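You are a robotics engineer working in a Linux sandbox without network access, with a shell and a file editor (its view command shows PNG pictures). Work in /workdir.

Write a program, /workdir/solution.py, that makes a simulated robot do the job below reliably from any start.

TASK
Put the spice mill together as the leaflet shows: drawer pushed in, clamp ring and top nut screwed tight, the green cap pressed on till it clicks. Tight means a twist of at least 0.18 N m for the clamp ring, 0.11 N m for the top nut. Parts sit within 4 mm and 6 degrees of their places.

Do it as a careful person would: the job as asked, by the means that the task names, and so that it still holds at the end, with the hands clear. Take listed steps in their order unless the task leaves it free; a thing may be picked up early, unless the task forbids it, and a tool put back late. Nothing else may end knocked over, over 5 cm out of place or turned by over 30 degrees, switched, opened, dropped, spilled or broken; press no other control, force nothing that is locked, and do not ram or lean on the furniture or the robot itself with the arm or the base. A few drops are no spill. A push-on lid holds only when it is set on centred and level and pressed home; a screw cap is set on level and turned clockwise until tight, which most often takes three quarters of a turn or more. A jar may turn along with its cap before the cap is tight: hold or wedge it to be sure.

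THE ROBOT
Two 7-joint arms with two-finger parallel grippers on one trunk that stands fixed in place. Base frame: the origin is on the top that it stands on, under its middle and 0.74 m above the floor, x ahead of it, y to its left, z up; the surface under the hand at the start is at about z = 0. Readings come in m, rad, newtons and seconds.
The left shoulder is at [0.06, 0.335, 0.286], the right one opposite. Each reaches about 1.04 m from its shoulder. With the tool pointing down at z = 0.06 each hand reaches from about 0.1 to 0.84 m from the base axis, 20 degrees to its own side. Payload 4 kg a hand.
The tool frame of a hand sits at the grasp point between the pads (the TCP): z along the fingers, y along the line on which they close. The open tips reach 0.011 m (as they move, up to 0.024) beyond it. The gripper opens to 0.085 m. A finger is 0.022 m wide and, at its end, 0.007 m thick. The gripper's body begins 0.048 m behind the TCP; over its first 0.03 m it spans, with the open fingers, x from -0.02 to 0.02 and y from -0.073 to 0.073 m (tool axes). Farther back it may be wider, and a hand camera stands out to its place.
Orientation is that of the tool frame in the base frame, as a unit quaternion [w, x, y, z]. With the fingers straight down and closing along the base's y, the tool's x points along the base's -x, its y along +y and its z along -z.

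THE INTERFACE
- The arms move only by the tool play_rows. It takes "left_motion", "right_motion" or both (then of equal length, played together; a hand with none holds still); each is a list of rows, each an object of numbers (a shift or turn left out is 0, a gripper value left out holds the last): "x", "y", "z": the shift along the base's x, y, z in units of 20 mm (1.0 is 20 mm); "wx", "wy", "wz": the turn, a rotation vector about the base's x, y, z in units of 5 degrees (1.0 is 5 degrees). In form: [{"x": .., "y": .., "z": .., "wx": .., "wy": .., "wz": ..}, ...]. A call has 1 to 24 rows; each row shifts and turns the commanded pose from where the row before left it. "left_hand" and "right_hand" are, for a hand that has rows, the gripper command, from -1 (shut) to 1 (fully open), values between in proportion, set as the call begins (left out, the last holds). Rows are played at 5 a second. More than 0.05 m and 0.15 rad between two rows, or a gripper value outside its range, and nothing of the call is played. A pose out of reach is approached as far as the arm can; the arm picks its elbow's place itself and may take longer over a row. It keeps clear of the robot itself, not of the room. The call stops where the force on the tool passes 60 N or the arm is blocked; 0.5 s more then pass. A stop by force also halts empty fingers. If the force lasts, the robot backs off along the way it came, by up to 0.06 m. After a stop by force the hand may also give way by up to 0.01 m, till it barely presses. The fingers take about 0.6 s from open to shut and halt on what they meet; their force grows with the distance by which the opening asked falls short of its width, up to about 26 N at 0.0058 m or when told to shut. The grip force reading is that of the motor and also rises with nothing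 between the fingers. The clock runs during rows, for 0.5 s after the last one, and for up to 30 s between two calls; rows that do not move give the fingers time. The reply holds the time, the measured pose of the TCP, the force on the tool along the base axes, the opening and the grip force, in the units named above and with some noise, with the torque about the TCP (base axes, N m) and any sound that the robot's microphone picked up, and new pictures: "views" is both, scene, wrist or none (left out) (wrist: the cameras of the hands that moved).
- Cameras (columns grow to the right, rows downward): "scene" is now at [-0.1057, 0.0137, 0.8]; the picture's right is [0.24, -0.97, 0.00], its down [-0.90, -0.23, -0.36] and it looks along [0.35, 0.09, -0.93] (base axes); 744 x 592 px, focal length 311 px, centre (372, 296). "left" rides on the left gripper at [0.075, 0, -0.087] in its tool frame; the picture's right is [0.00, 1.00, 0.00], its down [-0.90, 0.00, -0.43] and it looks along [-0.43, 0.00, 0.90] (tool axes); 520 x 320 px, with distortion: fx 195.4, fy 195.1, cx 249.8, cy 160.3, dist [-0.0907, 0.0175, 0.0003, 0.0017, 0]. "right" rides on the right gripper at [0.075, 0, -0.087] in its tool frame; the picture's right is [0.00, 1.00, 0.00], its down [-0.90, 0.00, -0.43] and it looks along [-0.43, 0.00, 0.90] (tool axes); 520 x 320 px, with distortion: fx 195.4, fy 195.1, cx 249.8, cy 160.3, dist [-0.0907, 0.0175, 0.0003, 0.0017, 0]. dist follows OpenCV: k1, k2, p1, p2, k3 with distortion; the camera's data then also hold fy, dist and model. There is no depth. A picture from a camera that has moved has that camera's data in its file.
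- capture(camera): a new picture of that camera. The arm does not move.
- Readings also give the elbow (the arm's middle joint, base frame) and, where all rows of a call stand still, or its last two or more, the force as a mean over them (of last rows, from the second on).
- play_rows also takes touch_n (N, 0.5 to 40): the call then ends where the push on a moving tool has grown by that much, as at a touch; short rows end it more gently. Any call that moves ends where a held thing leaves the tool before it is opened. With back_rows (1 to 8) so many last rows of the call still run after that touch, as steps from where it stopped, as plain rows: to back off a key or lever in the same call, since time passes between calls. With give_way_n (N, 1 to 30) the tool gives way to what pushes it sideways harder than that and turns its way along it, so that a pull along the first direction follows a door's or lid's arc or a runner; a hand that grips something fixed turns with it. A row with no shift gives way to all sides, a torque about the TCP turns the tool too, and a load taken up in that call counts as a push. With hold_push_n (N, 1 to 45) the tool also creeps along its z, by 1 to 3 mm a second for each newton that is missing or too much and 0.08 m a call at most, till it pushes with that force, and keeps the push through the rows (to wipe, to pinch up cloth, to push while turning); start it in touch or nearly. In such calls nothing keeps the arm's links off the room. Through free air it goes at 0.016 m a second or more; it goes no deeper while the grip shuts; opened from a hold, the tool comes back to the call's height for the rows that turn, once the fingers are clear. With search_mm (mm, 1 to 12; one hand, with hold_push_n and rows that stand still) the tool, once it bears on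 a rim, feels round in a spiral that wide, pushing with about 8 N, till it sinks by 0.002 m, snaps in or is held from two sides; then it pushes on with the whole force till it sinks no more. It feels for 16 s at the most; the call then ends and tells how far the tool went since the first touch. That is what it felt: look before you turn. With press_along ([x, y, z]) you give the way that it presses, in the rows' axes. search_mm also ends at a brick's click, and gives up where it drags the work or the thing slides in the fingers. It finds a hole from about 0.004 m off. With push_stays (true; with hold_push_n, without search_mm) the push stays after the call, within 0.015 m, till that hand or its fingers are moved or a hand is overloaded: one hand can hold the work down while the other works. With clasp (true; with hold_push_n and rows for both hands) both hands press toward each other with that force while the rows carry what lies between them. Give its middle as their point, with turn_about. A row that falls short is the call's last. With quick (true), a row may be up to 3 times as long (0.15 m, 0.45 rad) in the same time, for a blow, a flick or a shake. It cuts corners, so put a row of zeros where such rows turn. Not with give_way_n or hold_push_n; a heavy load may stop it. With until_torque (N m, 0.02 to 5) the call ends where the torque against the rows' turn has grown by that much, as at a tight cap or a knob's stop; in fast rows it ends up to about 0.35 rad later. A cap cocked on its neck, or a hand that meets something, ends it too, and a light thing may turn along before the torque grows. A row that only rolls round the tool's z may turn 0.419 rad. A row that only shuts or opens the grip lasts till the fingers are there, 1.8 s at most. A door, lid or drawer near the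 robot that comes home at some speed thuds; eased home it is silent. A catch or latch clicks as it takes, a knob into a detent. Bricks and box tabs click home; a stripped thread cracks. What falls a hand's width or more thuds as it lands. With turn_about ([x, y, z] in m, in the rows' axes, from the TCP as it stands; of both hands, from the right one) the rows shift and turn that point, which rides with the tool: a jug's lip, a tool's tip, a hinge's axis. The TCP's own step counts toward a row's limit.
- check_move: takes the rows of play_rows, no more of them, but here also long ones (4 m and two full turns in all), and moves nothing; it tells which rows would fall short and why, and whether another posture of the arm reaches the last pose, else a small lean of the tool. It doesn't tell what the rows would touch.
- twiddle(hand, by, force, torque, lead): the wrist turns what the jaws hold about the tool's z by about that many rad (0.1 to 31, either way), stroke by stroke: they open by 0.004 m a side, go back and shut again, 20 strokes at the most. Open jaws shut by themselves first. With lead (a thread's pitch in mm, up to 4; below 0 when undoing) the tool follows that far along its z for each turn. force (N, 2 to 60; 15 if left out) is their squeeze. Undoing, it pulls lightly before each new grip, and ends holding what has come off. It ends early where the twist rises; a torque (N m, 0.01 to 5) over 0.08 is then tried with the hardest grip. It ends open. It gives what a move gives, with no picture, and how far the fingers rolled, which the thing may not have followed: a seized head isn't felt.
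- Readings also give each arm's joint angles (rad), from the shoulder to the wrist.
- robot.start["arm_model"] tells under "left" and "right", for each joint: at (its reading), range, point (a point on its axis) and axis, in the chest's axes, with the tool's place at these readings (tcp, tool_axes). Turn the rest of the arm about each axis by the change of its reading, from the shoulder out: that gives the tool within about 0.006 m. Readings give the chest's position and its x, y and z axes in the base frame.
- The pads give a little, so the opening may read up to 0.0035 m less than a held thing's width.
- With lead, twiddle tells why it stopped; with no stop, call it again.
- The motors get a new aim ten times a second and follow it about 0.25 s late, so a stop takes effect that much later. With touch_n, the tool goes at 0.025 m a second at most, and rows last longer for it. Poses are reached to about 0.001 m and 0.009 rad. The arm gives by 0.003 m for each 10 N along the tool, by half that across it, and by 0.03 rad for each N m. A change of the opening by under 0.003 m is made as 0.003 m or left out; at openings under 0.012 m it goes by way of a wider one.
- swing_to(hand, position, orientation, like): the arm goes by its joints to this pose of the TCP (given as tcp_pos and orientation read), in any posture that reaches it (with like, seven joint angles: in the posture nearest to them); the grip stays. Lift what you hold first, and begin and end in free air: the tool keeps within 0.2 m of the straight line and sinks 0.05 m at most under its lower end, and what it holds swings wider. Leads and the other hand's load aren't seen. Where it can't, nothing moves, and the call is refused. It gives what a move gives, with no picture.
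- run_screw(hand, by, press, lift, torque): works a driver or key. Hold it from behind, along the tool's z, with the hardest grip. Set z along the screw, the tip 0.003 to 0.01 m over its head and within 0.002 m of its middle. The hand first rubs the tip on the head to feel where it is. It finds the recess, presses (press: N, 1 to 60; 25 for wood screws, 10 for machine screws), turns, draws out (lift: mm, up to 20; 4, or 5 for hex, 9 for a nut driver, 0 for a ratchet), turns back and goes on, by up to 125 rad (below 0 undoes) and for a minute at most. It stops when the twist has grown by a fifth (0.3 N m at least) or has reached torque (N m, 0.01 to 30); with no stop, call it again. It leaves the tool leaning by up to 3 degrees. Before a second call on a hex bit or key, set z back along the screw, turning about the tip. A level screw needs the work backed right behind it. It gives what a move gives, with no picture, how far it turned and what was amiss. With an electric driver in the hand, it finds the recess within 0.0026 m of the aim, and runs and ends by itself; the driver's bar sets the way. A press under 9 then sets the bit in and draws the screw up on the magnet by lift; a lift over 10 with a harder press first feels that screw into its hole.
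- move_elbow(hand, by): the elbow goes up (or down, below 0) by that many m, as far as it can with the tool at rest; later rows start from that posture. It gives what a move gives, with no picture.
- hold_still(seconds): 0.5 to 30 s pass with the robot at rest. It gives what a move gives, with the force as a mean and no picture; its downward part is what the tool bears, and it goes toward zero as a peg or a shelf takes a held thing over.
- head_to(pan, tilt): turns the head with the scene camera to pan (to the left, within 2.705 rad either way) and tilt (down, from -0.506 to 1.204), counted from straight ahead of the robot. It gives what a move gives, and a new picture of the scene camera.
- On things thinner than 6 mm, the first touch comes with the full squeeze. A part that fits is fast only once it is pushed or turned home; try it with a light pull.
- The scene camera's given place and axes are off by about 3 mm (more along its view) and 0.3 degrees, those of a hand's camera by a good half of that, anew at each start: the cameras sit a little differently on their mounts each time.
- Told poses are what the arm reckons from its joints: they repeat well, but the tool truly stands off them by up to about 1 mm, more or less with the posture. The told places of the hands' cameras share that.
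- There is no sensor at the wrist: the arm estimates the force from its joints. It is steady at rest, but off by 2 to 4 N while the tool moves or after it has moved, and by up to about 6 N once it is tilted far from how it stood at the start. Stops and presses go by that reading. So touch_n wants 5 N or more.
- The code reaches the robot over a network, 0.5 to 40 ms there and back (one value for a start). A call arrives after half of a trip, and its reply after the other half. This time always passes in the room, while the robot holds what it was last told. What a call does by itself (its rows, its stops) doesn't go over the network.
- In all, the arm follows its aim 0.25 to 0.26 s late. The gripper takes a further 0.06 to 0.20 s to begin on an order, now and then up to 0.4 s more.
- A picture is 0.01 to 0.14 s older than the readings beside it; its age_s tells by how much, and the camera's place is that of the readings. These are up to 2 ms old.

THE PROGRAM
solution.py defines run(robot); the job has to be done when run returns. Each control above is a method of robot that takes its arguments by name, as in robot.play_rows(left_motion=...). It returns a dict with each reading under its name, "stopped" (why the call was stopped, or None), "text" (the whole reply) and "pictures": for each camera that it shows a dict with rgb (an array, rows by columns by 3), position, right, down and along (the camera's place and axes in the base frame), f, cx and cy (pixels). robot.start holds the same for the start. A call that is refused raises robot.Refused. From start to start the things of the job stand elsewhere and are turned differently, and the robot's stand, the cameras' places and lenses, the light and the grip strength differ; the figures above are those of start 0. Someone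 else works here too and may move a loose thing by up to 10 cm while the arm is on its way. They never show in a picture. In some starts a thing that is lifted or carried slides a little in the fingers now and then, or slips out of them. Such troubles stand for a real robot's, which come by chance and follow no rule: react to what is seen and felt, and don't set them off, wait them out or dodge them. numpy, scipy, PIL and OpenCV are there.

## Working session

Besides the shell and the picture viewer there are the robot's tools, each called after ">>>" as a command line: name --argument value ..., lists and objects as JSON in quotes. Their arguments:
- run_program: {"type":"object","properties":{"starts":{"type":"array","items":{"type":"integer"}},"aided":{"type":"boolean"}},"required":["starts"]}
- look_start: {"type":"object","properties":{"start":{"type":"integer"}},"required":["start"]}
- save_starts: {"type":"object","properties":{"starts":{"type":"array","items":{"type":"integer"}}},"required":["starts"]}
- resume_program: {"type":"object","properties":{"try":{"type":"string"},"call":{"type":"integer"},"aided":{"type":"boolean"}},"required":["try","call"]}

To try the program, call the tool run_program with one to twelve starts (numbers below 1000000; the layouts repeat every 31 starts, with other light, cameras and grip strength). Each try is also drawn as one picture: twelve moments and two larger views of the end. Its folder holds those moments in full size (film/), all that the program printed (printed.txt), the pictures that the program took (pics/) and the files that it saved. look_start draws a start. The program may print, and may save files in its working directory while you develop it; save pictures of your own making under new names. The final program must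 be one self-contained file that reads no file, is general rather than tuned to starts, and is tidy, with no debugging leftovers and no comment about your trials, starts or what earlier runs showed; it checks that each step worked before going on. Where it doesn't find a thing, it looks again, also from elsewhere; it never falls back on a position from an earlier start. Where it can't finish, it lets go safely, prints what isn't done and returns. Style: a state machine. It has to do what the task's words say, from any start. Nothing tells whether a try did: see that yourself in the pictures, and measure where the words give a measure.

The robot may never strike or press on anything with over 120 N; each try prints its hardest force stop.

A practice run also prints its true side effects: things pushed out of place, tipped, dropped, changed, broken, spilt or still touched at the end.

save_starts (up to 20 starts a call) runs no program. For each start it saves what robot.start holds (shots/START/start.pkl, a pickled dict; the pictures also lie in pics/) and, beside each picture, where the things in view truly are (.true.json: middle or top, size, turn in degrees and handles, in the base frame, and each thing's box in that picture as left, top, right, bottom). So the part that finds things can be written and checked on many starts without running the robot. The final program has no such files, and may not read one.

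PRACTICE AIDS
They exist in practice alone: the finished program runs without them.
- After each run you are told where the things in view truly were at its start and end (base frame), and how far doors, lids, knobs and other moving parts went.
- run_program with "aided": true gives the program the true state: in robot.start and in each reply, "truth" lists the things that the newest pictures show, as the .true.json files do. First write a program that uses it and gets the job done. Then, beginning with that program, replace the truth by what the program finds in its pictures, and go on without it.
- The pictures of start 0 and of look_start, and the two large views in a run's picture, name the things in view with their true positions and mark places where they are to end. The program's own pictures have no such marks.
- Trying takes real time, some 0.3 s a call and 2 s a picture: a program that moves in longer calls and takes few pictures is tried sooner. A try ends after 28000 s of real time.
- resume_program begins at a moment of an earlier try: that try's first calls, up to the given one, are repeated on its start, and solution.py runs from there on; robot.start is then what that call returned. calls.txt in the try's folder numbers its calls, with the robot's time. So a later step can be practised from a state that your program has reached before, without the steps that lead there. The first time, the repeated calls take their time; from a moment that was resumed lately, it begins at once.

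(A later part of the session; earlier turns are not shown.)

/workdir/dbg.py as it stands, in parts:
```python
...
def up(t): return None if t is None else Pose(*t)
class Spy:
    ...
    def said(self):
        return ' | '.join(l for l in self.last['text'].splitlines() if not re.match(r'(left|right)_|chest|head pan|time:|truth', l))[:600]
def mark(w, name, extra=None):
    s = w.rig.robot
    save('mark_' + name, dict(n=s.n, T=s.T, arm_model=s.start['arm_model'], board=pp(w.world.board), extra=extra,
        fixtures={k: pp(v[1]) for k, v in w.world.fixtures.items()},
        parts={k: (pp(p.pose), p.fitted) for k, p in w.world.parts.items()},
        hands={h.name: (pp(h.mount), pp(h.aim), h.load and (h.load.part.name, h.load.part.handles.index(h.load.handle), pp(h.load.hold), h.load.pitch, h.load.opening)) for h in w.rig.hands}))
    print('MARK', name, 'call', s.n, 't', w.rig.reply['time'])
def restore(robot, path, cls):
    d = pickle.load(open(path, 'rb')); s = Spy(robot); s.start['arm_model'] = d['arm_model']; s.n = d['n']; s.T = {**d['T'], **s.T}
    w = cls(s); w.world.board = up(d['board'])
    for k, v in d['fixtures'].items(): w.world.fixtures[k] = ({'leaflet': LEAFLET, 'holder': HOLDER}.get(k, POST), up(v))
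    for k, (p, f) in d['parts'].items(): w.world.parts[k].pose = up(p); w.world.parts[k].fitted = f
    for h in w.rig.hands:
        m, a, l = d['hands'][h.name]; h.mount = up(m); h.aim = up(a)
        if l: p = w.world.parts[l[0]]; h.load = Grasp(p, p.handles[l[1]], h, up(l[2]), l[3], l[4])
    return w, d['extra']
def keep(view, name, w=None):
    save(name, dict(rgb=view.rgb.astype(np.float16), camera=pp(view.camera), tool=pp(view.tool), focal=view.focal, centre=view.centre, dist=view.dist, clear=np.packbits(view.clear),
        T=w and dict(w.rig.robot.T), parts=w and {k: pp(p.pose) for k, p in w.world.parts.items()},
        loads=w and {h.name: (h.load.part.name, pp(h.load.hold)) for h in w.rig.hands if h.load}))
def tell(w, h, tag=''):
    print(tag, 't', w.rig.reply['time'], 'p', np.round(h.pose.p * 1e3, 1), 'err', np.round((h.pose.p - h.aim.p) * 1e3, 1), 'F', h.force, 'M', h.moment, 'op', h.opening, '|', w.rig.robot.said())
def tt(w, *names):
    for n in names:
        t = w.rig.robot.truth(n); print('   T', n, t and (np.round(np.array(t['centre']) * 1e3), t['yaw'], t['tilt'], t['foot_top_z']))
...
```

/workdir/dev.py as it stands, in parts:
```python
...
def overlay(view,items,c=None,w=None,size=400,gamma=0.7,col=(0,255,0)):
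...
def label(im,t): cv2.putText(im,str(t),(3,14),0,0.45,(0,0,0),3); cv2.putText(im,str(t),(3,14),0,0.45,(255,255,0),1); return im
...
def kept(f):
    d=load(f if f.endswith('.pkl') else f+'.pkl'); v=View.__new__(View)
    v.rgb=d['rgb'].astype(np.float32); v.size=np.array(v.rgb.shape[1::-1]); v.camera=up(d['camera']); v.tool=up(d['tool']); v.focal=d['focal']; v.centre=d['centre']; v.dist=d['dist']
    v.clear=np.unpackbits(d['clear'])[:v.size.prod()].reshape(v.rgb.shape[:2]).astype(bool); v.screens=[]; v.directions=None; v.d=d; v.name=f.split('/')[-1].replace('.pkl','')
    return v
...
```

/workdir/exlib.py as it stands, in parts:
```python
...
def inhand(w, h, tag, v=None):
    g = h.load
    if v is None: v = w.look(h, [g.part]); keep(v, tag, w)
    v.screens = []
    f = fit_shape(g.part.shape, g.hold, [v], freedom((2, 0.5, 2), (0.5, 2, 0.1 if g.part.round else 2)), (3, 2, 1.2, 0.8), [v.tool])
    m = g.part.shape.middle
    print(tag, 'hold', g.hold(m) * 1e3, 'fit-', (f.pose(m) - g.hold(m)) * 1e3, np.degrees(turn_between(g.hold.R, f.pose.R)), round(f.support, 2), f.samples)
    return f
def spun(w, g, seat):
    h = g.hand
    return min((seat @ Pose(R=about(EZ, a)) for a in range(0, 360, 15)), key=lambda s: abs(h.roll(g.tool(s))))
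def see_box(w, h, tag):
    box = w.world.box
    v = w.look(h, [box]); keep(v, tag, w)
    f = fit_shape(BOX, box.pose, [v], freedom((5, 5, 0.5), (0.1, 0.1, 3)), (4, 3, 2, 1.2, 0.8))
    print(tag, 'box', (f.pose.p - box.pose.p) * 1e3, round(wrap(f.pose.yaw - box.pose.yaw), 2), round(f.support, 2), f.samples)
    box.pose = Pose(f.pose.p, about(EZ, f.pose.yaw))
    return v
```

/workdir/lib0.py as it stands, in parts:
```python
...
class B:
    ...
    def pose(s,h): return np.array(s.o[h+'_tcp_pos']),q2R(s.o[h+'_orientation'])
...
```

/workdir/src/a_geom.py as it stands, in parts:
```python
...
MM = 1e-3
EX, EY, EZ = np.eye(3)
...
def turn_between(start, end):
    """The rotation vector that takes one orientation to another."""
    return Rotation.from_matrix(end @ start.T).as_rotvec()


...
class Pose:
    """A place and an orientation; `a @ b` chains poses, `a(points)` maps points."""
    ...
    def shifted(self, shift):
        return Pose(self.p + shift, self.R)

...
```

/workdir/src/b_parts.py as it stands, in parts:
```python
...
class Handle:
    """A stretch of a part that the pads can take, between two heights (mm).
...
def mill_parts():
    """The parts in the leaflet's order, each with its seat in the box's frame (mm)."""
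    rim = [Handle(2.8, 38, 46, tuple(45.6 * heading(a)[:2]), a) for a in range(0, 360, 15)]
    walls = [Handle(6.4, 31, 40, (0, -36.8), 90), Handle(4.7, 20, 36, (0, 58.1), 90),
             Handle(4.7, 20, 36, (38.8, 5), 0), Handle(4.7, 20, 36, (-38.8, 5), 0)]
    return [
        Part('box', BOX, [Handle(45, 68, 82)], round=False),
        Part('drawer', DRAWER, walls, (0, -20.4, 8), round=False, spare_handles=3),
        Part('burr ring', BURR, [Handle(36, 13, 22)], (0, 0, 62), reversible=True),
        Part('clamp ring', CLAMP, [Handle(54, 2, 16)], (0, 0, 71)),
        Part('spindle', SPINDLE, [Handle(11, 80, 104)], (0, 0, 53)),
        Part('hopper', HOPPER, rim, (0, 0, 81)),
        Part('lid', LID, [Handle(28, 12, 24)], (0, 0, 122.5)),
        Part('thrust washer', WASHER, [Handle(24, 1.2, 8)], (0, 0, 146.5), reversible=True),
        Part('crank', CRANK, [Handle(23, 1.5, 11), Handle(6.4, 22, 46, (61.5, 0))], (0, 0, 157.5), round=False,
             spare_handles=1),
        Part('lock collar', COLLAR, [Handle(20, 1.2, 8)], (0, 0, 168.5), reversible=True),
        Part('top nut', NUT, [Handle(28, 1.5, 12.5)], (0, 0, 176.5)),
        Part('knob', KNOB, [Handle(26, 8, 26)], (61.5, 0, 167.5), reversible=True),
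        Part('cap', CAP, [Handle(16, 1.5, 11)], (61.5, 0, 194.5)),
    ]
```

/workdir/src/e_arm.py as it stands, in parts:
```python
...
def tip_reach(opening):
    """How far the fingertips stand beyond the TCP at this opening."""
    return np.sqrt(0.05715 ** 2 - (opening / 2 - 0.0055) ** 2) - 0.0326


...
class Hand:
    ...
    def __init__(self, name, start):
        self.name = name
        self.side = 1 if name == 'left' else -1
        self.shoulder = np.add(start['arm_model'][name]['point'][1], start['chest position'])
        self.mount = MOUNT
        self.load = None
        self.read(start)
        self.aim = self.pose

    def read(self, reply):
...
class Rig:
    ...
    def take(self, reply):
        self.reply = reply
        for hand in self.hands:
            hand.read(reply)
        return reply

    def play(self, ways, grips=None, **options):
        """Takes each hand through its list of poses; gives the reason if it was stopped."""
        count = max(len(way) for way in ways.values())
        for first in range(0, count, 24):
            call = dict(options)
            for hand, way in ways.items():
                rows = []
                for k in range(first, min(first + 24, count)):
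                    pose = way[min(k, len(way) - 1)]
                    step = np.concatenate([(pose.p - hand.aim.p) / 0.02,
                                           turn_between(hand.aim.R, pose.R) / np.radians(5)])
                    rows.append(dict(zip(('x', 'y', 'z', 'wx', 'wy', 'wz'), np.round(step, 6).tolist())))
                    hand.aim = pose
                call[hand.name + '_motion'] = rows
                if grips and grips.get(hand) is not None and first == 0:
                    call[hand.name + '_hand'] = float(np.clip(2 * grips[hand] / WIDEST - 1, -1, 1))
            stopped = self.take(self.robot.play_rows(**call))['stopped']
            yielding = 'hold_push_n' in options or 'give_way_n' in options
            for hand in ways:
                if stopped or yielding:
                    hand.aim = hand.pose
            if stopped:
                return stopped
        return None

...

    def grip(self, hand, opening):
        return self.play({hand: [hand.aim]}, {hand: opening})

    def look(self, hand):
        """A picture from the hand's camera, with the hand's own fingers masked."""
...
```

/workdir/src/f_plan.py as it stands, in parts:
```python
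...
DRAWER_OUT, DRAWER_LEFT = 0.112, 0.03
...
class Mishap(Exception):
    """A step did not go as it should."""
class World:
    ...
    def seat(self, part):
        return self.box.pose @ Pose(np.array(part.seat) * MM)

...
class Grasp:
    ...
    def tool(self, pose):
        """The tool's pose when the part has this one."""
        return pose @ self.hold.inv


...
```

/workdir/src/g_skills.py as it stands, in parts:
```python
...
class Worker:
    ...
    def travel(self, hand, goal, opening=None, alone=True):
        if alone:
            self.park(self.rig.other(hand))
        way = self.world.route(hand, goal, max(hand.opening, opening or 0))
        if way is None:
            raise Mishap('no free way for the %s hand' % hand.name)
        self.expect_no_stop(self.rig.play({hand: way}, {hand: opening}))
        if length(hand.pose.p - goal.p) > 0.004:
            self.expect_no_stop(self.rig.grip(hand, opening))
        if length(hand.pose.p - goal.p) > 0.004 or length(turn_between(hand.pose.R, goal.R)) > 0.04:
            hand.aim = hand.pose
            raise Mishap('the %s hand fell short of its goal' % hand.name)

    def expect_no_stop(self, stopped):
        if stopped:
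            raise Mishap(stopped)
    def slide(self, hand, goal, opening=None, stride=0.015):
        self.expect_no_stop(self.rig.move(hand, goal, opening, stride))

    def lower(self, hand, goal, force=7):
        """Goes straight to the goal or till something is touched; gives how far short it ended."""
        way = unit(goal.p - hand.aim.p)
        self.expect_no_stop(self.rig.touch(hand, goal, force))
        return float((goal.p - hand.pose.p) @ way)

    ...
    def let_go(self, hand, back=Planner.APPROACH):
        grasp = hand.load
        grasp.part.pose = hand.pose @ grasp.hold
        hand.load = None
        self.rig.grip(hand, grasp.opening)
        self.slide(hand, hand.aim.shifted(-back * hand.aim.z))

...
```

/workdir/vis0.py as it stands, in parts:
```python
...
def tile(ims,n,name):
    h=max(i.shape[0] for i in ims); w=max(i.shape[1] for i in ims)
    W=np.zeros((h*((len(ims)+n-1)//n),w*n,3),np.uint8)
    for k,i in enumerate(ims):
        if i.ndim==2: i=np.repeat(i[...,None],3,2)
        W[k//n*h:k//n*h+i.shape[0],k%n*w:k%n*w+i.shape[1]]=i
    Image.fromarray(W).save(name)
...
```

>>> resume_program --try "009_start10" --call 27 --aided true

```text
start 10: the program ran to its end; ended at 149 s after 45 calls; force stops 0; side effects: none; picture: runs/010_start10/film.png
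truly, at the start (base frame, m): spice mill box middle [0.311, 0.1, 0.053], turned 92.0 degrees; mill drawer middle [0.375, 0.387, 0.032], turned 22.0 degrees; burr ring middle [0.22, 0.309, 0.023], turned 34.0 degrees; mill spindle middle [0.39, 0.22, 0.078], turned -90.0 degrees; mill hopper middle [0.459, -0.171, 0.035], turned -78.0 degrees; hopper lid middle [0.365, -0.298, 0.024], turned -90.0 degrees; thrust washer middle [0.446, 0.282, 0.016], turned 127.0 degrees; mill crank middle [0.256, -0.201, 0.035], turned 175.0 degrees; lock collar middle [0.34, 0.29, 0.016], turned -90.0 degrees; crank knob middle [0.15, -0.108, 0.013], turned 73.0 degrees; clamp ring middle [0.165, 0.183, 0.008], turned 162.0 degrees; top nut middle [0.288, -0.148, 0.021], turned -17.0 degrees; knob cap middle [0.245, -0.313, 0.019], turned -169.0 degrees; spice mill leaflet middle [0.58, 0.26, 0.133], turned -90.0 degrees; white work board middle [0.34, 0.07, 0.012], turned -90.0 degrees
truly, at the end (base frame, m): spice mill box middle [0.309, 0.009, 0.053], turned -90.0 degrees; mill drawer middle [0.289, 0.009, 0.042], turned -90.0 degrees; burr ring middle [0.31, 0.009, 0.089], turned -23.0 degrees; mill spindle middle [0.39, 0.22, 0.078], turned -90.0 degrees; mill hopper middle [0.459, -0.171, 0.035], turned -78.0 degrees; hopper lid middle [0.365, -0.298, 0.024], turned -90.0 degrees; thrust washer middle [0.446, 0.282, 0.016], turned 127.0 degrees; mill crank middle [0.256, -0.201, 0.035], turned 175.0 degrees; lock collar middle [0.34, 0.29, 0.016], turned -90.0 degrees; crank knob middle [0.15, -0.108, 0.013], turned 73.0 degrees; clamp ring middle [0.165, 0.183, 0.008], turned 162.0 degrees; top nut middle [0.288, -0.148, 0.021], turned -17.0 degrees; knob cap middle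 [0.245, -0.313, 0.019], turned -169.0 degrees; white work board middle [0.34, 0.07, 0.012], turned -90.0 degrees; checked towel middle [0.325, 0.62, 0.024], its own corners [[0.222, 0.707, 0.005], [0.299, 0.627, 0.001], [0.443, 0.628, 0.001], [0.359, 0.512, 0.002]], 16% lying open; spice mill leaflet middle [0.58, 0.26, 0.133], turned -90.0 degrees
ront t 97.8 p [139.7   8.5  83.3] err [-0.4 -0.5  1.8] F [-0.7 -2.1  0.3] M [ 0.19 -0.07 -0.18] op 0.0067 | left joints allow a turn about the tool's z of: [4.014, -4.189]
front box [ 0.94  0.98 -0.03] -0.1 0.61 245
front hold [  0.08 -37.3   37.5 ] fit- [-0.06  0.17  1.17] [-0.04 -0.37  0.23] 0.55 362
   T drawer (array([177.,   9.,  44.]), -90.0, 1, [0.023, 0.065])
   T box (array([308.,   9.,  53.]), -90.0, 0, [0.012, 0.094])
MARK drawer_front call 44 t 98.5
0.00021725193148407375
in t 103.0 p [220.8   9.8  82.9] err [-0.2 -0.1  1.4] F [ 2.4  0.4 -0.3] M [-0.18  0.59 -0.05] op 0.0067 | left joints allow a turn about the tool's z of: [3.84, -4.538]
0.0020331588729149024
down t 103.8 p [220.9   9.1  80.5] err [-0.1 -0.8  2. ] F [1.2 0.1 1.1] M [ 0.04  0.51 -0.01] op 0.0067 | left joints allow a turn about the tool's z of: [3.84, -4.538]
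   T drawer (array([259.,   9.,  42.]), -91.0, 0, [0.022, 0.062])
   T box (array([308.,   9.,  53.]), -90.0, 0, [0.012, 0.094])
0.009018004991009678
pushed t 111.5 p [214.2  10.   58.4] err [0.  0.1 2.1] F [-0.3 -0.9  0.1] M [0.03 0.11 0.09] op 0.0 | left joints allow a turn about the tool's z of: [3.84, -4.538] | stopped in row 8 (left hand): the force on the tool changed by as much as was asked; the commanded pose now lies on the row's line, as far along as the tool got
[-0.   -0.09  0.05]
shut box [ 0.8  -0.59 -0.01] 0.12 0.69 382
   T drawer (array([289.,   9.,  42.]), -90.0, 0, [0.022, 0.062])
   T box (array([309.,   9.,  53.]), -90.0, 0, [0.012, 0.094])
MARK drawer_done call 56 t 114.7
burr ring right seen [ 1.19  0.19 -0.01] 0.46 open 0.05 pitch 0
taken t 139.9 p [220.9 308.2  86.2] err [-0.3 -1.   3. ] F [ 0.5 -1.5 -2.8] M [0.29 0.04 0.08] op 0.036 | right joints allow a turn about the tool's z of: [4.363, -2.269]
burr_over box [0.51 0.41 0.1 ] -0.18 0.7 280
burr_over hold [-0.46  0.   27.7 ] fit- [-0.04  0.02  1.9 ] [-0.    1.61 -0.  ] 0.62 140
MARK burr_over call 67 t 143.4
above t 144.4 p [309.8   8.6 141.2] err [ 0.  -1.1  2.4] F [-1.5 -0.3  1.7] M [ 0.24 -0.27  0.12] op 0.0355 | right joints allow a turn about the tool's z of: [4.363, -4.014]
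0.002246645479774493
in t 145.7 p [309.5   8.7 123. ] err [-0.3 -1.   2.2] F [-1.5 -0.6  0.1] M [ 0.12 -0.38  0.16] op 0.0355 | right joints allow a turn about the tool's z of: [4.363, -4.014]
   T burr ring (array([310.,   9.,  89.]), -23.0, 0, [0.078, 0.1])
   T box (array([309.,   9.,  53.]), -90.0, 0, [0.012, 0.094])
MARK burr_done call 72 t 148.6
131.8742651939392
```

```bash
cd /workdir && python3 - <<'E'
s=open('src/b_parts.py').read()
for a,b in (("(0, -20.4, 8)","(0, -20.4, 10)"),("(0, 0, 62)","(0, 0, 66)"),("(0, 0, 71)","(0, 0, 75)"),("(0, 0, 53)","(0, 0, 56)"),("(0, 0, 81)","(0, 0, 85)"),("122.5)","126.5)"),("146.5)","150.5)"),("(0, 0, 157.5)","(0, 0, 160.5)"),("168.5)","171.5)"),("176.5)","179.5)"),("(61.5, 0, 167.5)","(61.5, 0, 170.5)"),("194.5)","197.5)"),("Handle(36, 13, 22)","Handle(36, 15, 22)")):
    assert a in s,a; s=s.replace(a,b)
open('src/b_parts.py','w').write(s)
s=open('src/g_skills.py').read()
s=s.replace('''            raise Mishap('the %s hand fell short of its goal' % hand.name)
''','''            raise Mishap('the %s hand fell short of its goal' % hand.name)
        if not hand.sure:
            hand.aim, hand.sure = hand.pose, True
''')
open('src/g_skills.py','w').write(s)
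s=open('src/e_arm.py').read()
s=s.replace("        self.aim = self.pose\n","        self.aim, self.sure = self.pose, True\n")
s=s.replace("""                    hand.aim = hand.pose
            if stopped:""","""                    hand.aim, hand.sure = hand.pose, False
            if stopped:""")
s=s.replace('''    def grip(self, hand, opening):''','''    def twiddle(self, hand, **options):
        reply = self.take(self.robot.twiddle(hand=hand.name, **options))
        hand.aim, hand.sure = hand.pose, False
        return reply

    def grip(self, hand, opening):''')
open('src/e_arm.py','w').write(s)
s=open('dbg.py').read()
s=s.replace("h.aim = up(a)","h.aim = up(a); h.sure = False").replace("re.match(r'(left|right)_|","re.match(r'(left|right)_|(left|right) joints allow|")
open('dbg.py','w').write(s)
E
cat > ex.py <<'E'
def run(robot):
    t0 = time.time(); w, _ = restore(robot, '/workdir/runs/010_start10/mark_burr_done.pkl', Dev); L, R = w.rig.hands; W = w.world
    W.parts['burr ring'].pose = W.seat(W.parts['burr ring']); W.parts['drawer'].pose = W.seat(W.parts['drawer'])
    b = W.parts['clamp ring']; g = take(w, 'clamp ring'); h = g.hand
    w.travel(h, g.tool(spun(w, g, W.seat(b))).shifted(0.06 * EZ))
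    v = see_box(w, h, 'clamp_over'); inhand(w, h, 'clamp_over', v)
    T = g.tool(spun(w, g, W.seat(b)))
    w.slide(h, T.shifted(0.02 * EZ)); tell(w, h, 'above'); mark(w, 'clamp_over')
    print(w.lower(h, T, 6)); tell(w, h, 'in'); keep(w.look(h), 'clamp_on', w); tt(w, 'clamp ring', 'box'); mark(w, 'clamp_on')
    for k in range(3):
        w.rig.twiddle(h, by=6.0, force=20, torque=0.25, lead=1.5); tell(w, h, 'tw'); keep(w.look(h), 'clamp_tw%d' % k, w); tt(w, 'clamp ring', 'box')
    h.load = None; b.pose = W.seat(b); w.rig.grip(h, 0.07); w.slide(h, h.aim.shifted(0.05 * EZ)); mark(w, 'clamp_done')
    print(time.time() - t0)
E
./mk
```

```text
(no output)
```

>>> resume_program --try "010_start10" --call 72 --aided true

```text
start 10: the program ran to its end; ended at 261 s after 24 calls; force stops 0; side effects: none; picture: runs/011_start10/film.png
truly, at the start (base frame, m): spice mill box middle [0.311, 0.1, 0.053], turned 92.0 degrees; mill drawer middle [0.375, 0.387, 0.032], turned 22.0 degrees; burr ring middle [0.22, 0.309, 0.023], turned 34.0 degrees; mill spindle middle [0.39, 0.22, 0.078], turned -90.0 degrees; mill hopper middle [0.459, -0.171, 0.035], turned -78.0 degrees; hopper lid middle [0.365, -0.298, 0.024], turned -90.0 degrees; thrust washer middle [0.446, 0.282, 0.016], turned 127.0 degrees; mill crank middle [0.256, -0.201, 0.035], turned 175.0 degrees; lock collar middle [0.34, 0.29, 0.016], turned -90.0 degrees; crank knob middle [0.15, -0.108, 0.013], turned 73.0 degrees; clamp ring middle [0.165, 0.183, 0.008], turned 162.0 degrees; top nut middle [0.288, -0.148, 0.021], turned -17.0 degrees; knob cap middle [0.245, -0.313, 0.019], turned -169.0 degrees; spice mill leaflet middle [0.58, 0.26, 0.133], turned -90.0 degrees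; white work board middle [0.34, 0.07, 0.012], turned -90.0 degrees
truly, at the end (base frame, m): spice mill box middle [0.312, 0.009, 0.053], turned -90.0 degrees; mill drawer middle [0.291, 0.009, 0.042], turned -90.0 degrees; burr ring middle [0.313, 0.008, 0.099], turned -41.0 degrees; mill spindle middle [0.39, 0.22, 0.078], turned -90.0 degrees; mill hopper middle [0.459, -0.171, 0.035], turned -78.0 degrees; hopper lid middle [0.365, -0.298, 0.024], turned -90.0 degrees; thrust washer middle [0.446, 0.282, 0.016], turned 127.0 degrees; mill crank middle [0.256, -0.201, 0.035], turned 175.0 degrees; lock collar middle [0.34, 0.29, 0.016], turned -90.0 degrees; crank knob middle [0.15, -0.108, 0.013], turned 73.0 degrees; clamp ring middle [0.312, 0.004, 0.108], turned -69.0 degrees; top nut middle [0.288, -0.148, 0.021], turned -17.0 degrees; knob cap middle [0.245, -0.313, 0.019], turned -169.0 degrees; white work board middle [0.34, 0.07, 0.012], turned -90.0 degrees; checked towel middle [0.325, 0.62, 0.024], its own corners [[0.222, 0.707, 0.005], [0.299, 0.627, 0.001], [0.443, 0.628, 0.001], [0.359, 0.512, 0.002]], 16% lying open; spice mill leaflet middle [0.58, 0.26, 0.133], turned -90.0 degrees
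RETRY clamp ring the right hand fell short of its goal
   T clamp ring (array([165., 183.,   8.]), 162.0, 0, [0.0, 0.016])
clamp ring right seen [-1.11  1.04 -0.01] 0.6 open 0.068 pitch 0
taken t 164.5 p [163.6 184.3  58.3] err [-0.3  0.3  0.9] F [ 0.5  1.4 -1.6] M [ 0.06 -0.1  -0.07] op 0.054 | 
clamp_over box [ 2.77  0.34 -0.03] -0.2 0.67 276
clamp_over hold [ 0.27  0.   15.3 ] fit- [-0.98  0.09  0.97] [-0.04  0.81  0.  ] 0.59 193
above t 169.4 p [311.4   9.5 131.1] err [-0.8  0.1  0.8] F [-1.4 -2.7  0.5] M [ 0.56 -0.27  0.22] op 0.054 | 
MARK clamp_over call 86 t 169.4
0.01417382291463213
in t 170.7 p [311.3   9.5 124.5] err [-0.9  0.1 -0. ] F [ 0.  -1.6  2.8] M [ 0.41 -0.11  0.03] op 0.054 | stopped in row 4 (right hand): the force on the tool changed by as much as was asked; the commanded pose now lies on the row's line, as far along as the tool got
   T clamp ring (array([312.,  10., 109.]), -121.0, 1, [0.101, 0.118])
   T box (array([312.,   9.,  53.]), -90.0, 0, [0.012, 0.094])
MARK clamp_on call 88 t 171.4
tw t 193.5 p [310.7   8.9 126.6] err [0. 0. 0.] F [-1.3 -0.2 -0.4] M [ 0.17 -0.27  0.19] op 0.0676 | fingers rolled: 6.004 | strokes: 3
   T clamp ring (array([311.,   9., 109.]), -106.0, 5, [0.098, 0.121])
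   T box (array([312.,   9.,  53.]), -90.0, 0, [0.012, 0.094])
tw t 225.6 p [310.7   8.4 127.7] err [0. 0. 0.] F [-0.4  0.1  0.9] M [ 0.29 -0.03  0.1 ] op 0.0684 | fingers rolled: 6.004 | strokes: 3
   T clamp ring (array([311.,   7., 109.]), -88.0, 7, [0.098, 0.12])
   T box (array([312.,   9.,  53.]), -90.0, 0, [0.012, 0.094])
tw t 257.9 p [311.7   7.1 130.5] err [0. 0. 0.] F [-1.7 -0.7  0.4] M [ 0.26 -0.33  0.02] op 0.0676 | fingers rolled: 6.004 | strokes: 3
   T clamp ring (array([312.,   4., 108.]), -69.0, 18, [0.09, 0.126])
   T box (array([312.,   9.,  53.]), -90.0, 0, [0.012, 0.094])
MARK clamp_done call 96 t 261.2
206.7387411594391
```

```bash
cd /workdir && cat > t.py <<'E'
from dev import *
ims=[]
for n in ('010_start10/burr_in','011_start10/clamp_over','011_start10/clamp_on','011_start10/clamp_tw0','011_start10/clamp_tw2'):
    v=kept('runs/'+n); print(n,[v.d['T']['burr ring'][k] for k in ('centre','tilt','yaw')],v.d['T']['spice mill box']['centre']); ims.append(label(overlay(v,[],np.array([.31,.009,.1]),0.12),n))
print(sorted(os.listdir('runs/011_start10/film')))
for f in sorted(glob.glob('runs/011_start10/film/*'))[:3]: ims.append(label(cv2.resize(np.array(Image.open(f).convert('RGB'))[120:400,200:480],(400,400)),f[-10:]))
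tile(ims,4,'pics/a.png')
E
python3 t.py; sed -n 70,82p runs/011_start10/calls.txt
```

```text
010_start10/burr_in [[0.31, 0.009, 0.089], 0, -23.0] [0.309, 0.009, 0.053]
011_start10/clamp_over [[0.314, 0.009, 0.1], 23, -34.0] [0.312, 0.009, 0.053]
011_start10/clamp_on [[0.314, 0.009, 0.1], 23, -34.0] [0.312, 0.009, 0.053]
011_start10/clamp_tw0 [[0.313, 0.008, 0.099], 22, -41.0] [0.312, 0.009, 0.053]
011_start10/clamp_tw2 [[0.313, 0.008, 0.099], 22, -41.0] [0.312, 0.009, 0.053]
['00_68s.png', '01_80s.png', '02_86s.png', '03_98s.png', '04_109s.png', '05_120s.png', '06_135s.png', '07_143s.png', '08_162s.png', '09_194s.png', '10_226s.png', '11_261s.png']
70 146.8 s play_rows
71 147.9 s play_rows
72 148.7 s play_rows
73 151.8 s play_rows
74 152.5 s play_rows
75 153.5 s play_rows
76 155.4 s play_rows
77 156.1 s play_rows
78 157.9 s play_rows
79 158.6 s play_rows
80 159.4 s play_rows
81 161.7 s play_rows
82 163.4 s play_rows
```

View /workdir/pics/a.png

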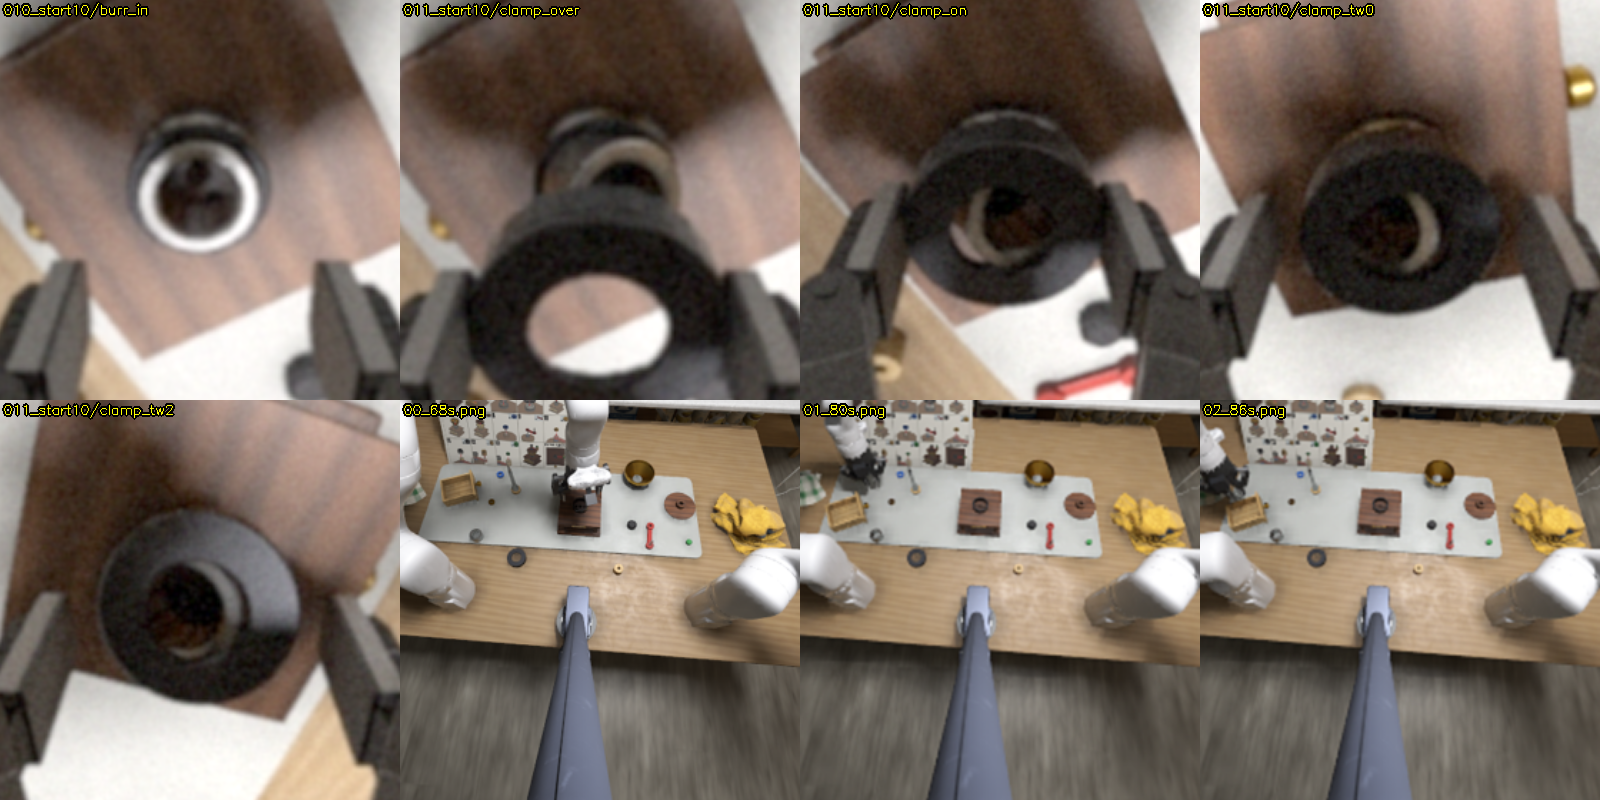

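```bash
cd /workdir && paste runs/010_start10/calls.txt runs/011_start10/calls.txt | awk 'NR>24 && NR<74 {printf "%s:%s/%s ", $1,$2,$6}'; echo; head -20 runs/010_start10/printed.txt | cut -c1-260; ls runs/011_start10/pics | head -40
```

```text
25:64.6/64.6 26:68.0/68.0 27:68.8/68.8 28:74.4/74.4 29:76.2/76.2 30:76.9/76.9 31:77.7/77.7 32:80.0/80.0 33:81.0/81.0 34:81.9/81.9 35:84.0/84.0 36:84.7/84.7 37:86.0/86.0 38:86.8/86.8 39:87.6/87.6 40:89.9/89.9 41:91.0/91.0 42:92.2/92.2 43:97.8/97.8 44:98.5/98.5 45:99.3/99.3 46:103.0/103.2 47:103.8/103.9 48:104.7/104.9 49:105.9/106.0 50:106.6/106.8 51:107.8/107.9 52:109.3/109.4 53:111.5/111.6 54:112.2/112.4 55:114.0/114.1 56:114.7/114.9 57:120.2/120.3 58:121.7/121.9 59:128.0/128.1 60:133.3/133.4 61:134.0/134.2 62:134.8/134.9 63:137.1/137.3 64:138.8/138.9 65:139.9/140.1 66:142.7/142.8 67:143.4/143.6 68:144.4/144.6 69:145.7/145.9 70:146.7/146.8 71:147.8/147.9 72:148.6/148.7 73:151.8/ 
drawer left seen [ 0.15 -0.38  0.01] 0.6 open 0.0204 pitch 0
RETRY drawer the fingers did not close on the drawer
   T drawer (array([289., 406.,  32.]), 27.0, 0, [0.012, 0.052])
drawer left seen [-0.3  -0.2   0.02] 0.6 open 0.0204 pitch 0
taken t 92.2 p [304.8 372.2 104.3] err [-0.7 -0.3  1.8] F [ 0.8 -0.8 -0.8] M [ 0.12  0.15 -0.2 ] op 0.0067 | left joints allow a turn about the tool's z of: [5.061, -4.538]
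front t 97.8 p [139.7   8.5  83.3] err [-0.4 -0.5  1.8] F [-0.7 -2.1  0.3] M [ 0.19 -0.07 -0.18] op 0.0067 | left joints allow a turn about the tool's z of: [4.014, -4.189]
front box [ 0.94  0.98 -0.03] -0.1 0.61 245
front hold [  0.08 -37.3   37.5 ] fit- [-0.06  0.17  1.17] [-0.04 -0.37  0.23] 0.55 362
   T drawer (array([177.,   9.,  44.]), -90.0, 1, [0.023, 0.065])
   T box (array([308.,   9.,  53.]), -90.0, 0, [0.012, 0.094])
MARK drawer_front call 44 t 98.5
0.00021725193148407375
in t 103.0 p [220.8   9.8  82.9] err [-0.2 -0.1  1.4] F [ 2.4  0.4 -0.3] M [-0.18  0.59 -0.05] op 0.0067 | left joints allow a turn about the tool's z of: [3.84, -4.538]
0.0020331588729149024
down t 103.8 p [220.9   9.1  80.5] err [-0.1 -0.8  2. ] F [1.2 0.1 1.1] M [ 0.04  0.51 -0.01] op 0.0067 | left joints allow a turn about the tool's z of: [3.84, -4.538]
   T drawer (array([259.,   9.,  42.]), -91.0, 0, [0.022, 0.062])
   T box (array([308.,   9.,  53.]), -90.0, 0, [0.012, 0.094])
0.009018004991009678
pushed t 111.5 p [214.2  10.   58.4] err [0.  0.1 2.1] F [-0.3 -0.9  0.1] M [0.03 0.11 0.09] op 0.0 | left joints allow a turn about the tool's z of: [3.84, -4.538] | stopped in row 8 (left hand): the force on the tool changed by as much as was asked; the comm
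[-0.   -0.09  0.05]
096_right.json
096_right.png
102_right.json
102_right.png
104_right.json
104_right.png
111_right.json
111_right.png
115_right.json
115_right.png
118_right.json
118_right.png
121_right.json
121_right.png
124_right.json
124_right.png
```

```bash
cd /workdir && cat > ex.py <<'E'
def run(robot):
    t0 = time.time(); w, _ = restore(robot, '/workdir/runs/010_start10/mark_burr_done.pkl', Dev); L, R = w.rig.hands; W = w.world
    tell(w, R, 'resumed'); w.look(R); tt(w, 'burr ring', 'box')
    h = R; w.slide(h, h.aim.shifted(0.06 * EZ)); h.aim = h.pose; G = h.pose
    e = lambda: np.round((h.pose.p - G.p) * 1e3, 1)
    for d in ([5,0,0],[-5,0,0],[0,5,0],[0,-5,0],[0,0,10],[0,0,-10],[30,30,30],[-30,-30,30]):
        w.slide(h, G.shifted(np.array(d) * MM)); w.slide(h, G); a = e(); w.rig.grip(h, None); print(d, a, e(), np.round(np.degrees(turn_between(G.R, h.pose.R)), 2))
    for d in ([3,3,3],[0,0,8]):
      off = np.zeros(3)
      for k in range(4):
        w.rig.play({h: [G.shifted(off + np.array(d) * MM)] * 2 + [G.shifted(off)]}); print('settle', d, e()); off = off + G.p - h.pose.p
    for k in range(2):
        w.slide(h, G.shifted(0.03 * EZ)); print(w.lower(h, G, 10), e(), w.rig.reply['stopped'], h.force)
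    off = np.zeros(3)
    for k in range(4):
        way = [G.shifted(off + r * MM * np.array([np.cos(a), np.sin(a), np.cos(a + 1)])) for r, a in zip((2, 1.6, 1.3, 1, .7, .4, 0), np.arange(7) * 2.5)]
        w.rig.play({h: way}); print('spiral', e()); off = off + G.p - h.pose.p
E
./mk
```

```text
(no output)
```

>>> resume_program --try "010_start10" --call 72 --aided true

```text
start 10: the program ran to its end; ended at 193 s after 42 calls; force stops 0; side effects: none; picture: runs/012_start10/film.png
truly, at the start (base frame, m): spice mill box middle [0.311, 0.1, 0.053], turned 92.0 degrees; mill drawer middle [0.375, 0.387, 0.032], turned 22.0 degrees; burr ring middle [0.22, 0.309, 0.023], turned 34.0 degrees; mill spindle middle [0.39, 0.22, 0.078], turned -90.0 degrees; mill hopper middle [0.459, -0.171, 0.035], turned -78.0 degrees; hopper lid middle [0.365, -0.298, 0.024], turned -90.0 degrees; thrust washer middle [0.446, 0.282, 0.016], turned 127.0 degrees; mill crank middle [0.256, -0.201, 0.035], turned 175.0 degrees; lock collar middle [0.34, 0.29, 0.016], turned -90.0 degrees; crank knob middle [0.15, -0.108, 0.013], turned 73.0 degrees; clamp ring middle [0.165, 0.183, 0.008], turned 162.0 degrees; top nut middle [0.288, -0.148, 0.021], turned -17.0 degrees; knob cap middle [0.245, -0.313, 0.019], turned -169.0 degrees; spice mill leaflet middle [0.58, 0.26, 0.133], turned -90.0 degrees; white work board middle [0.34, 0.07, 0.012], turned -90.0 degrees
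truly, at the end (base frame, m): spice mill box middle [0.312, 0.009, 0.053], turned -90.0 degrees; mill drawer middle [0.291, 0.009, 0.042], turned -90.0 degrees; burr ring middle [0.314, 0.009, 0.1], turned -34.0 degrees; mill spindle middle [0.39, 0.22, 0.078], turned -90.0 degrees; mill hopper middle [0.459, -0.171, 0.035], turned -78.0 degrees; hopper lid middle [0.365, -0.298, 0.024], turned -90.0 degrees; thrust washer middle [0.446, 0.282, 0.016], turned 127.0 degrees; mill crank middle [0.256, -0.201, 0.035], turned 175.0 degrees; lock collar middle [0.34, 0.29, 0.016], turned -90.0 degrees; crank knob middle [0.15, -0.108, 0.013], turned 73.0 degrees; clamp ring middle [0.165, 0.183, 0.008], turned 162.0 degrees; top nut middle [0.288, -0.148, 0.021], turned -17.0 degrees; knob cap middle [0.245, -0.313, 0.019], turned -169.0 degrees; white work board middle [0.34, 0.07, 0.012], turned -90.0 degrees; checked towel middle [0.325, 0.62, 0.024], its own corners [[0.222, 0.707, 0.005], [0.299, 0.627, 0.001], [0.443, 0.628, 0.001], [0.359, 0.512, 0.002]], 16% lying open; spice mill leaflet middle [0.58, 0.26, 0.133], turned -90.0 degrees
resumed t 148.7 p [309.3   9.4 177.1] err [-0.5 -0.3 11.3] F [-0.3 -0.7 -0.3] M [ 0.05 -0.13  0.08] op 0.0504 | 
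   T burr ring (array([314.,   9., 100.]), -34.0, 23, [0.08, 0.119])
   T box (array([312.,   9.,  53.]), -90.0, 0, [0.012, 0.094])
[5, 0, 0] [ 0.3 -0.1 -0.1] [0.3 0.  0. ] [0. 0. 0.]
[-5, 0, 0] [-0.2  0.3  0.2] [-0.4  0.2  0. ] [0. 0. 0.]
[0, 5, 0] [-0.2  0.  -0.4] [-0.1  0.3 -0.3] [0. 0. 0.]
[0, -5, 0] [-0.3  0.4 -0.1] [-0.4  0.2 -0.4] [0. 0. 0.]
[0, 0, 10] [ 0.1  0.2 -0.5] [-0.1  0.4 -0.3] [0. 0. 0.]
[0, 0, -10] [-0.5  0.  -0.1] [-0.4  0.  -0.4] [0. 0. 0.]
[30, 30, 30] [-0.4 -0.1 -0.2] [-0.1  0.2 -0.1] [0. 0. 0.]
[-30, -30, 30] [ 0.1  0.3 -0.1] [-0.2  0.3  0. ] [0. 0. 0.]
settle [3, 3, 3] [-0.2  0.6 -0.3]
settle [3, 3, 3] [-0.4 -0.5 -0.1]
settle [3, 3, 3] [0.  0.4 0.1]
settle [3, 3, 3] [ 0.1 -0.1 -0.4]
settle [0, 0, 8] [ 0.  -0.4 -0.3]
settle [0, 0, 8] [0.3 1.1 0.2]
settle [0, 0, 8] [-0.3 -0.2 -0.2]
settle [0, 0, 8] [-0.4  0.1  0.1]
0.0 [-0.1  0.1  0. ] None [-1.4 -0.3  3.2]
-0.0004999999999833338 [ 0.1 -0.4 -0.5] None [-0.4  0.2  1.3]
spiral [ 0.1 -0.1  0.4]
spiral [ 0.2  0.5 -0.8]
spiral [-0.1  0.3 -0.2]
spiral [0.1 0.2 0.7]
```

```bash
cd /workdir && sed -i 's/def lower(self, hand, goal, force=7)/def lower(self, hand, goal, force=10)/' src/g_skills.py && cat >> exlib.py <<'E'
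def do_drawer(w):
    W = w.world; d = W.parts['drawer']
    g = take(w, 'drawer', lambda g: [(0, W.seat(d).shifted(-DRAWER_OUT * W.box.pose.R[:, 1]))]); h = g.hand
    out = -W.box.pose.R[:, 1]
    w.travel(h, g.tool(W.seat(d)).shifted(0.11 * out + 0.003 * EZ))
    v = see_box(w, h, 'front'); f = inhand(w, h, 'front', v)
    out = -W.box.pose.R[:, 1]
    w.slide(h, g.tool(W.seat(d)).shifted(0.11 * out + 0.003 * EZ))
    w.lower(h, g.tool(W.seat(d)).shifted(0.03 * out + 0.003 * EZ))
    w.let_go(h, 0.04)
    T = Pose(W.box.pose([0, -0.135, 0.022]) + EZ * tip_reach(0), h.aim.R)
    w.slide(h, Pose([*T.p[:2], h.aim.p[2]], T.R), 0); w.slide(h, T)
    w.slide(h, T.shifted(-0.041 * out), stride=0.005); tell(w, h, 'pushed')
    w.slide(h, h.aim.shifted(0.015 * out)); w.slide(h, h.aim.shifted(0.08 * EZ)); see_box(w, h, 'shut'); tt(w, 'drawer', 'box')
    d.pose = W.seat(d)
def over(w, name, hover):
    W = w.world; b = W.parts[name]; g = take(w, name); h = g.hand
    w.travel(h, g.tool(spun(w, g, W.seat(b))).shifted(hover * EZ))
    v = see_box(w, h, name + '_over'); inhand(w, h, name + '_over', v)
    return b, g, h, g.tool(spun(w, g, W.seat(b)))
def done(w, h, b, back=0.05):
    w.let_go(h, back); b.pose = w.world.seat(b); b.fitted = True; keep(w.look(h), b.name + '_done', w); tt(w, b.name, 'box'); mark(w, b.name.split()[0] + '_done')
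E
cat > ex.py <<'E'
def run(robot):
    t0 = time.time(); w, _ = restore(robot, '/workdir/runs/009_start10/mark_calibrated.pkl', Dev); L, R = w.rig.hands; W = w.world
    do_drawer(w)
    b, g, h, T = over(w, 'burr ring', 0.045); w.slide(h, T.shifted(0.02 * EZ)); print(w.lower(h, T.shifted(0.003 * EZ))); done(w, h, b)
    b, g, h, T = over(w, 'clamp ring', 0.06); w.slide(h, T.shifted(0.02 * EZ)); mark(w, 'clamp_over')
    print(w.lower(h, T)); tell(w, h, 'in'); keep(w.look(h), 'clamp_on', w); tt(w, 'clamp ring', 'box')
    for k in range(3):
        w.rig.twiddle(h, by=6.0, force=20, torque=0.25, lead=1.5); tell(w, h, 'tw'); keep(w.look(h), 'clamp_tw%d' % k, w); tt(w, 'clamp ring', 'box')
        if 'fingers rolled: 6' not in w.rig.robot.said() and k: break
    done(w, h, b)
    b, g, h, T = over(w, 'spindle', 0.06); w.slide(h, T.shifted(0.04 * EZ)); print(w.lower(h, T.shifted(-0.002 * EZ))); tell(w, h, 'in'); done(w, h, b, 0.08)
    print(time.time() - t0)
E
./mk
```

```text
(no output)
```

>>> resume_program --try "009_start10" --call 27 --aided true

```text
start 10: the program ran to its end; ended at 244 s after 75 calls; force stops 0; side effects: none; picture: runs/013_start10/film.png
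truly, at the start (base frame, m): spice mill box middle [0.311, 0.1, 0.053], turned 92.0 degrees; mill drawer middle [0.375, 0.387, 0.032], turned 22.0 degrees; burr ring middle [0.22, 0.309, 0.023], turned 34.0 degrees; mill spindle middle [0.39, 0.22, 0.078], turned -90.0 degrees; mill hopper middle [0.459, -0.171, 0.035], turned -78.0 degrees; hopper lid middle [0.365, -0.298, 0.024], turned -90.0 degrees; thrust washer middle [0.446, 0.282, 0.016], turned 127.0 degrees; mill crank middle [0.256, -0.201, 0.035], turned 175.0 degrees; lock collar middle [0.34, 0.29, 0.016], turned -90.0 degrees; crank knob middle [0.15, -0.108, 0.013], turned 73.0 degrees; clamp ring middle [0.165, 0.183, 0.008], turned 162.0 degrees; top nut middle [0.288, -0.148, 0.021], turned -17.0 degrees; knob cap middle [0.245, -0.313, 0.019], turned -169.0 degrees; spice mill leaflet middle [0.58, 0.26, 0.133], turned -90.0 degrees; white work board middle [0.34, 0.07, 0.012], turned -90.0 degrees
truly, at the end (base frame, m): spice mill box middle [0.321, 0.009, 0.053], turned -90.0 degrees; mill drawer middle [0.185, 0.009, 0.029], turned -90.0 degrees; burr ring middle [0.323, 0.009, 0.101], turned -44.0 degrees; mill spindle middle [0.36, 0.009, 0.119], turned -121.0 degrees; mill hopper middle [0.459, -0.171, 0.035], turned -78.0 degrees; hopper lid middle [0.365, -0.298, 0.024], turned -90.0 degrees; thrust washer middle [0.446, 0.282, 0.016], turned 127.0 degrees; mill crank middle [0.256, -0.201, 0.035], turned 175.0 degrees; lock collar middle [0.34, 0.29, 0.016], turned -90.0 degrees; crank knob middle [0.15, -0.108, 0.013], turned 73.0 degrees; clamp ring middle [0.332, 0.01, 0.103], turned -92.0 degrees; top nut middle [0.288, -0.148, 0.021], turned -17.0 degrees; knob cap middle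 [0.245, -0.313, 0.019], turned -169.0 degrees; white work board middle [0.34, 0.07, 0.012], turned -90.0 degrees; yellow t-shirt middle [0.31, -0.497, 0.032], its own corners (two of the hem, then the upper outer ends) [[0.315, -0.576, 0.001], [0.306, -0.504, 0.001], [0.409, -0.448, 0.001], [0.234, -0.552, 0.001]], the middle of its top edge [0.333, -0.413, 0.005], 20% lying open; spice mill leaflet middle [0.58, 0.26, 0.133], turned -90.0 degrees
66  0.13  1.2 ] [ 0.01  1.77 -0.  ] 0.69 140
0.012033207624403868
   T burr ring (array([311.,  10., 105.]), -29.0, 0, [0.094, 0.116])
   T box (array([321.,   9.,  53.]), -90.0, 0, [0.012, 0.094])
MARK burr_done call 70 t 145.3
clamp ring right seen [-1.2   0.96 -0.02] 0.59 open 0.068 pitch 0
taken t 155.0 p [163.4 184.2  57.1] err [-0.4  0.2 -0.3] F [-1.1 -0.9 -2.5] M [ 0.18 -0.37  0.  ] op 0.054 | 
clamp ring_over box [-0.31  0.01  0.02] 0.13 0.52 270
clamp ring_over hold [ 0.22  0.   14.3 ] fit- [-0.51  0.11  1.49] [-0.03  1.13  0.  ] 0.56 192
MARK clamp_over call 79 t 160.1
0.01701486454554387
in t 161.2 p [310.    9.8 126.4] err [-0.7  0.2 -0. ] F [-0.3  0.2  0.4] M [ 0.01 -0.08  0.19] op 0.0536 | stopped in row 3 (right hand): the force on the tool changed by as much as was asked; the commanded pose now lies on the row's line, as far along as the tool got
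   T clamp ring (array([311.,  10., 113.]), -125.0, 0, [0.105, 0.121])
   T box (array([321.,   9.,  53.]), -90.0, 0, [0.012, 0.094])
tw t 184.0 p [311.2   9.7 125.3] err [0. 0. 0.] F [-0.9 -1.3  0. ] M [ 0.3  -0.26  0.09] op 0.0679 | fingers rolled: 6.004 | strokes: 3
   T clamp ring (array([311.,   9., 112.]), -110.0, 0, [0.104, 0.12])
   T box (array([321.,   9.,  53.]), -90.0, 0, [0.012, 0.094])
tw t 216.3 p [310.1   8.9 125.2] err [0. 0. 0.] F [-0.4  0.7  1.3] M [ 0.1  -0.13  0.11] op 0.0679 | fingers rolled: 6.004 | strokes: 3
   T clamp ring (array([310.,   8., 112.]), -94.0, 0, [0.104, 0.12])
   T box (array([321.,   9.,  53.]), -90.0, 0, [0.012, 0.094])
   T clamp ring (array([310.,   8., 112.]), -94.0, 0, [0.104, 0.12])
   T box (array([321.,   9.,  53.]), -90.0, 0, [0.012, 0.094])
MARK clamp_done call 88 t 220.1
spindle left seen [-1.18 -1.23 -0.01] 0.6 open 0.025 pitch 0
taken t 234.6 p [389.1 218.4 152.1] err [ 0.3 -0.4  0.5] F [ 0.5 -0.7 -0.1] M [-0.1   0.06  0.01] op 0.0108 | 
spindle_over box [-2.07 -1.34 -0.02] -0.35 0.43 185
spindle_over hold [-0.18  0.   38.5 ] fit- [-0.47  0.1   0.12] [ 0.37 -0.48  0.  ] 0.54 184
0.01593424577911182
in t 240.7 p [309.8   8.  186. ] err [ 0.9 -0.4 -0. ] F [ 1.  -1.4  3.7] M [ 0.2   0.24 -0.05] op 0.0108 | stopped in row 8 (left hand): the force on the tool changed by as much as was asked; the commanded pose now lies on the row's line, as far along as the tool got
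   T spindle (array([360.,   9., 119.]), -121.0, 59, [0.072, 0.166])
   T box (array([321.,   9.,  53.]), -90.0, 0, [0.012, 0.094])
MARK spindle_done call 102 t 244.3
279.55538272857666
```

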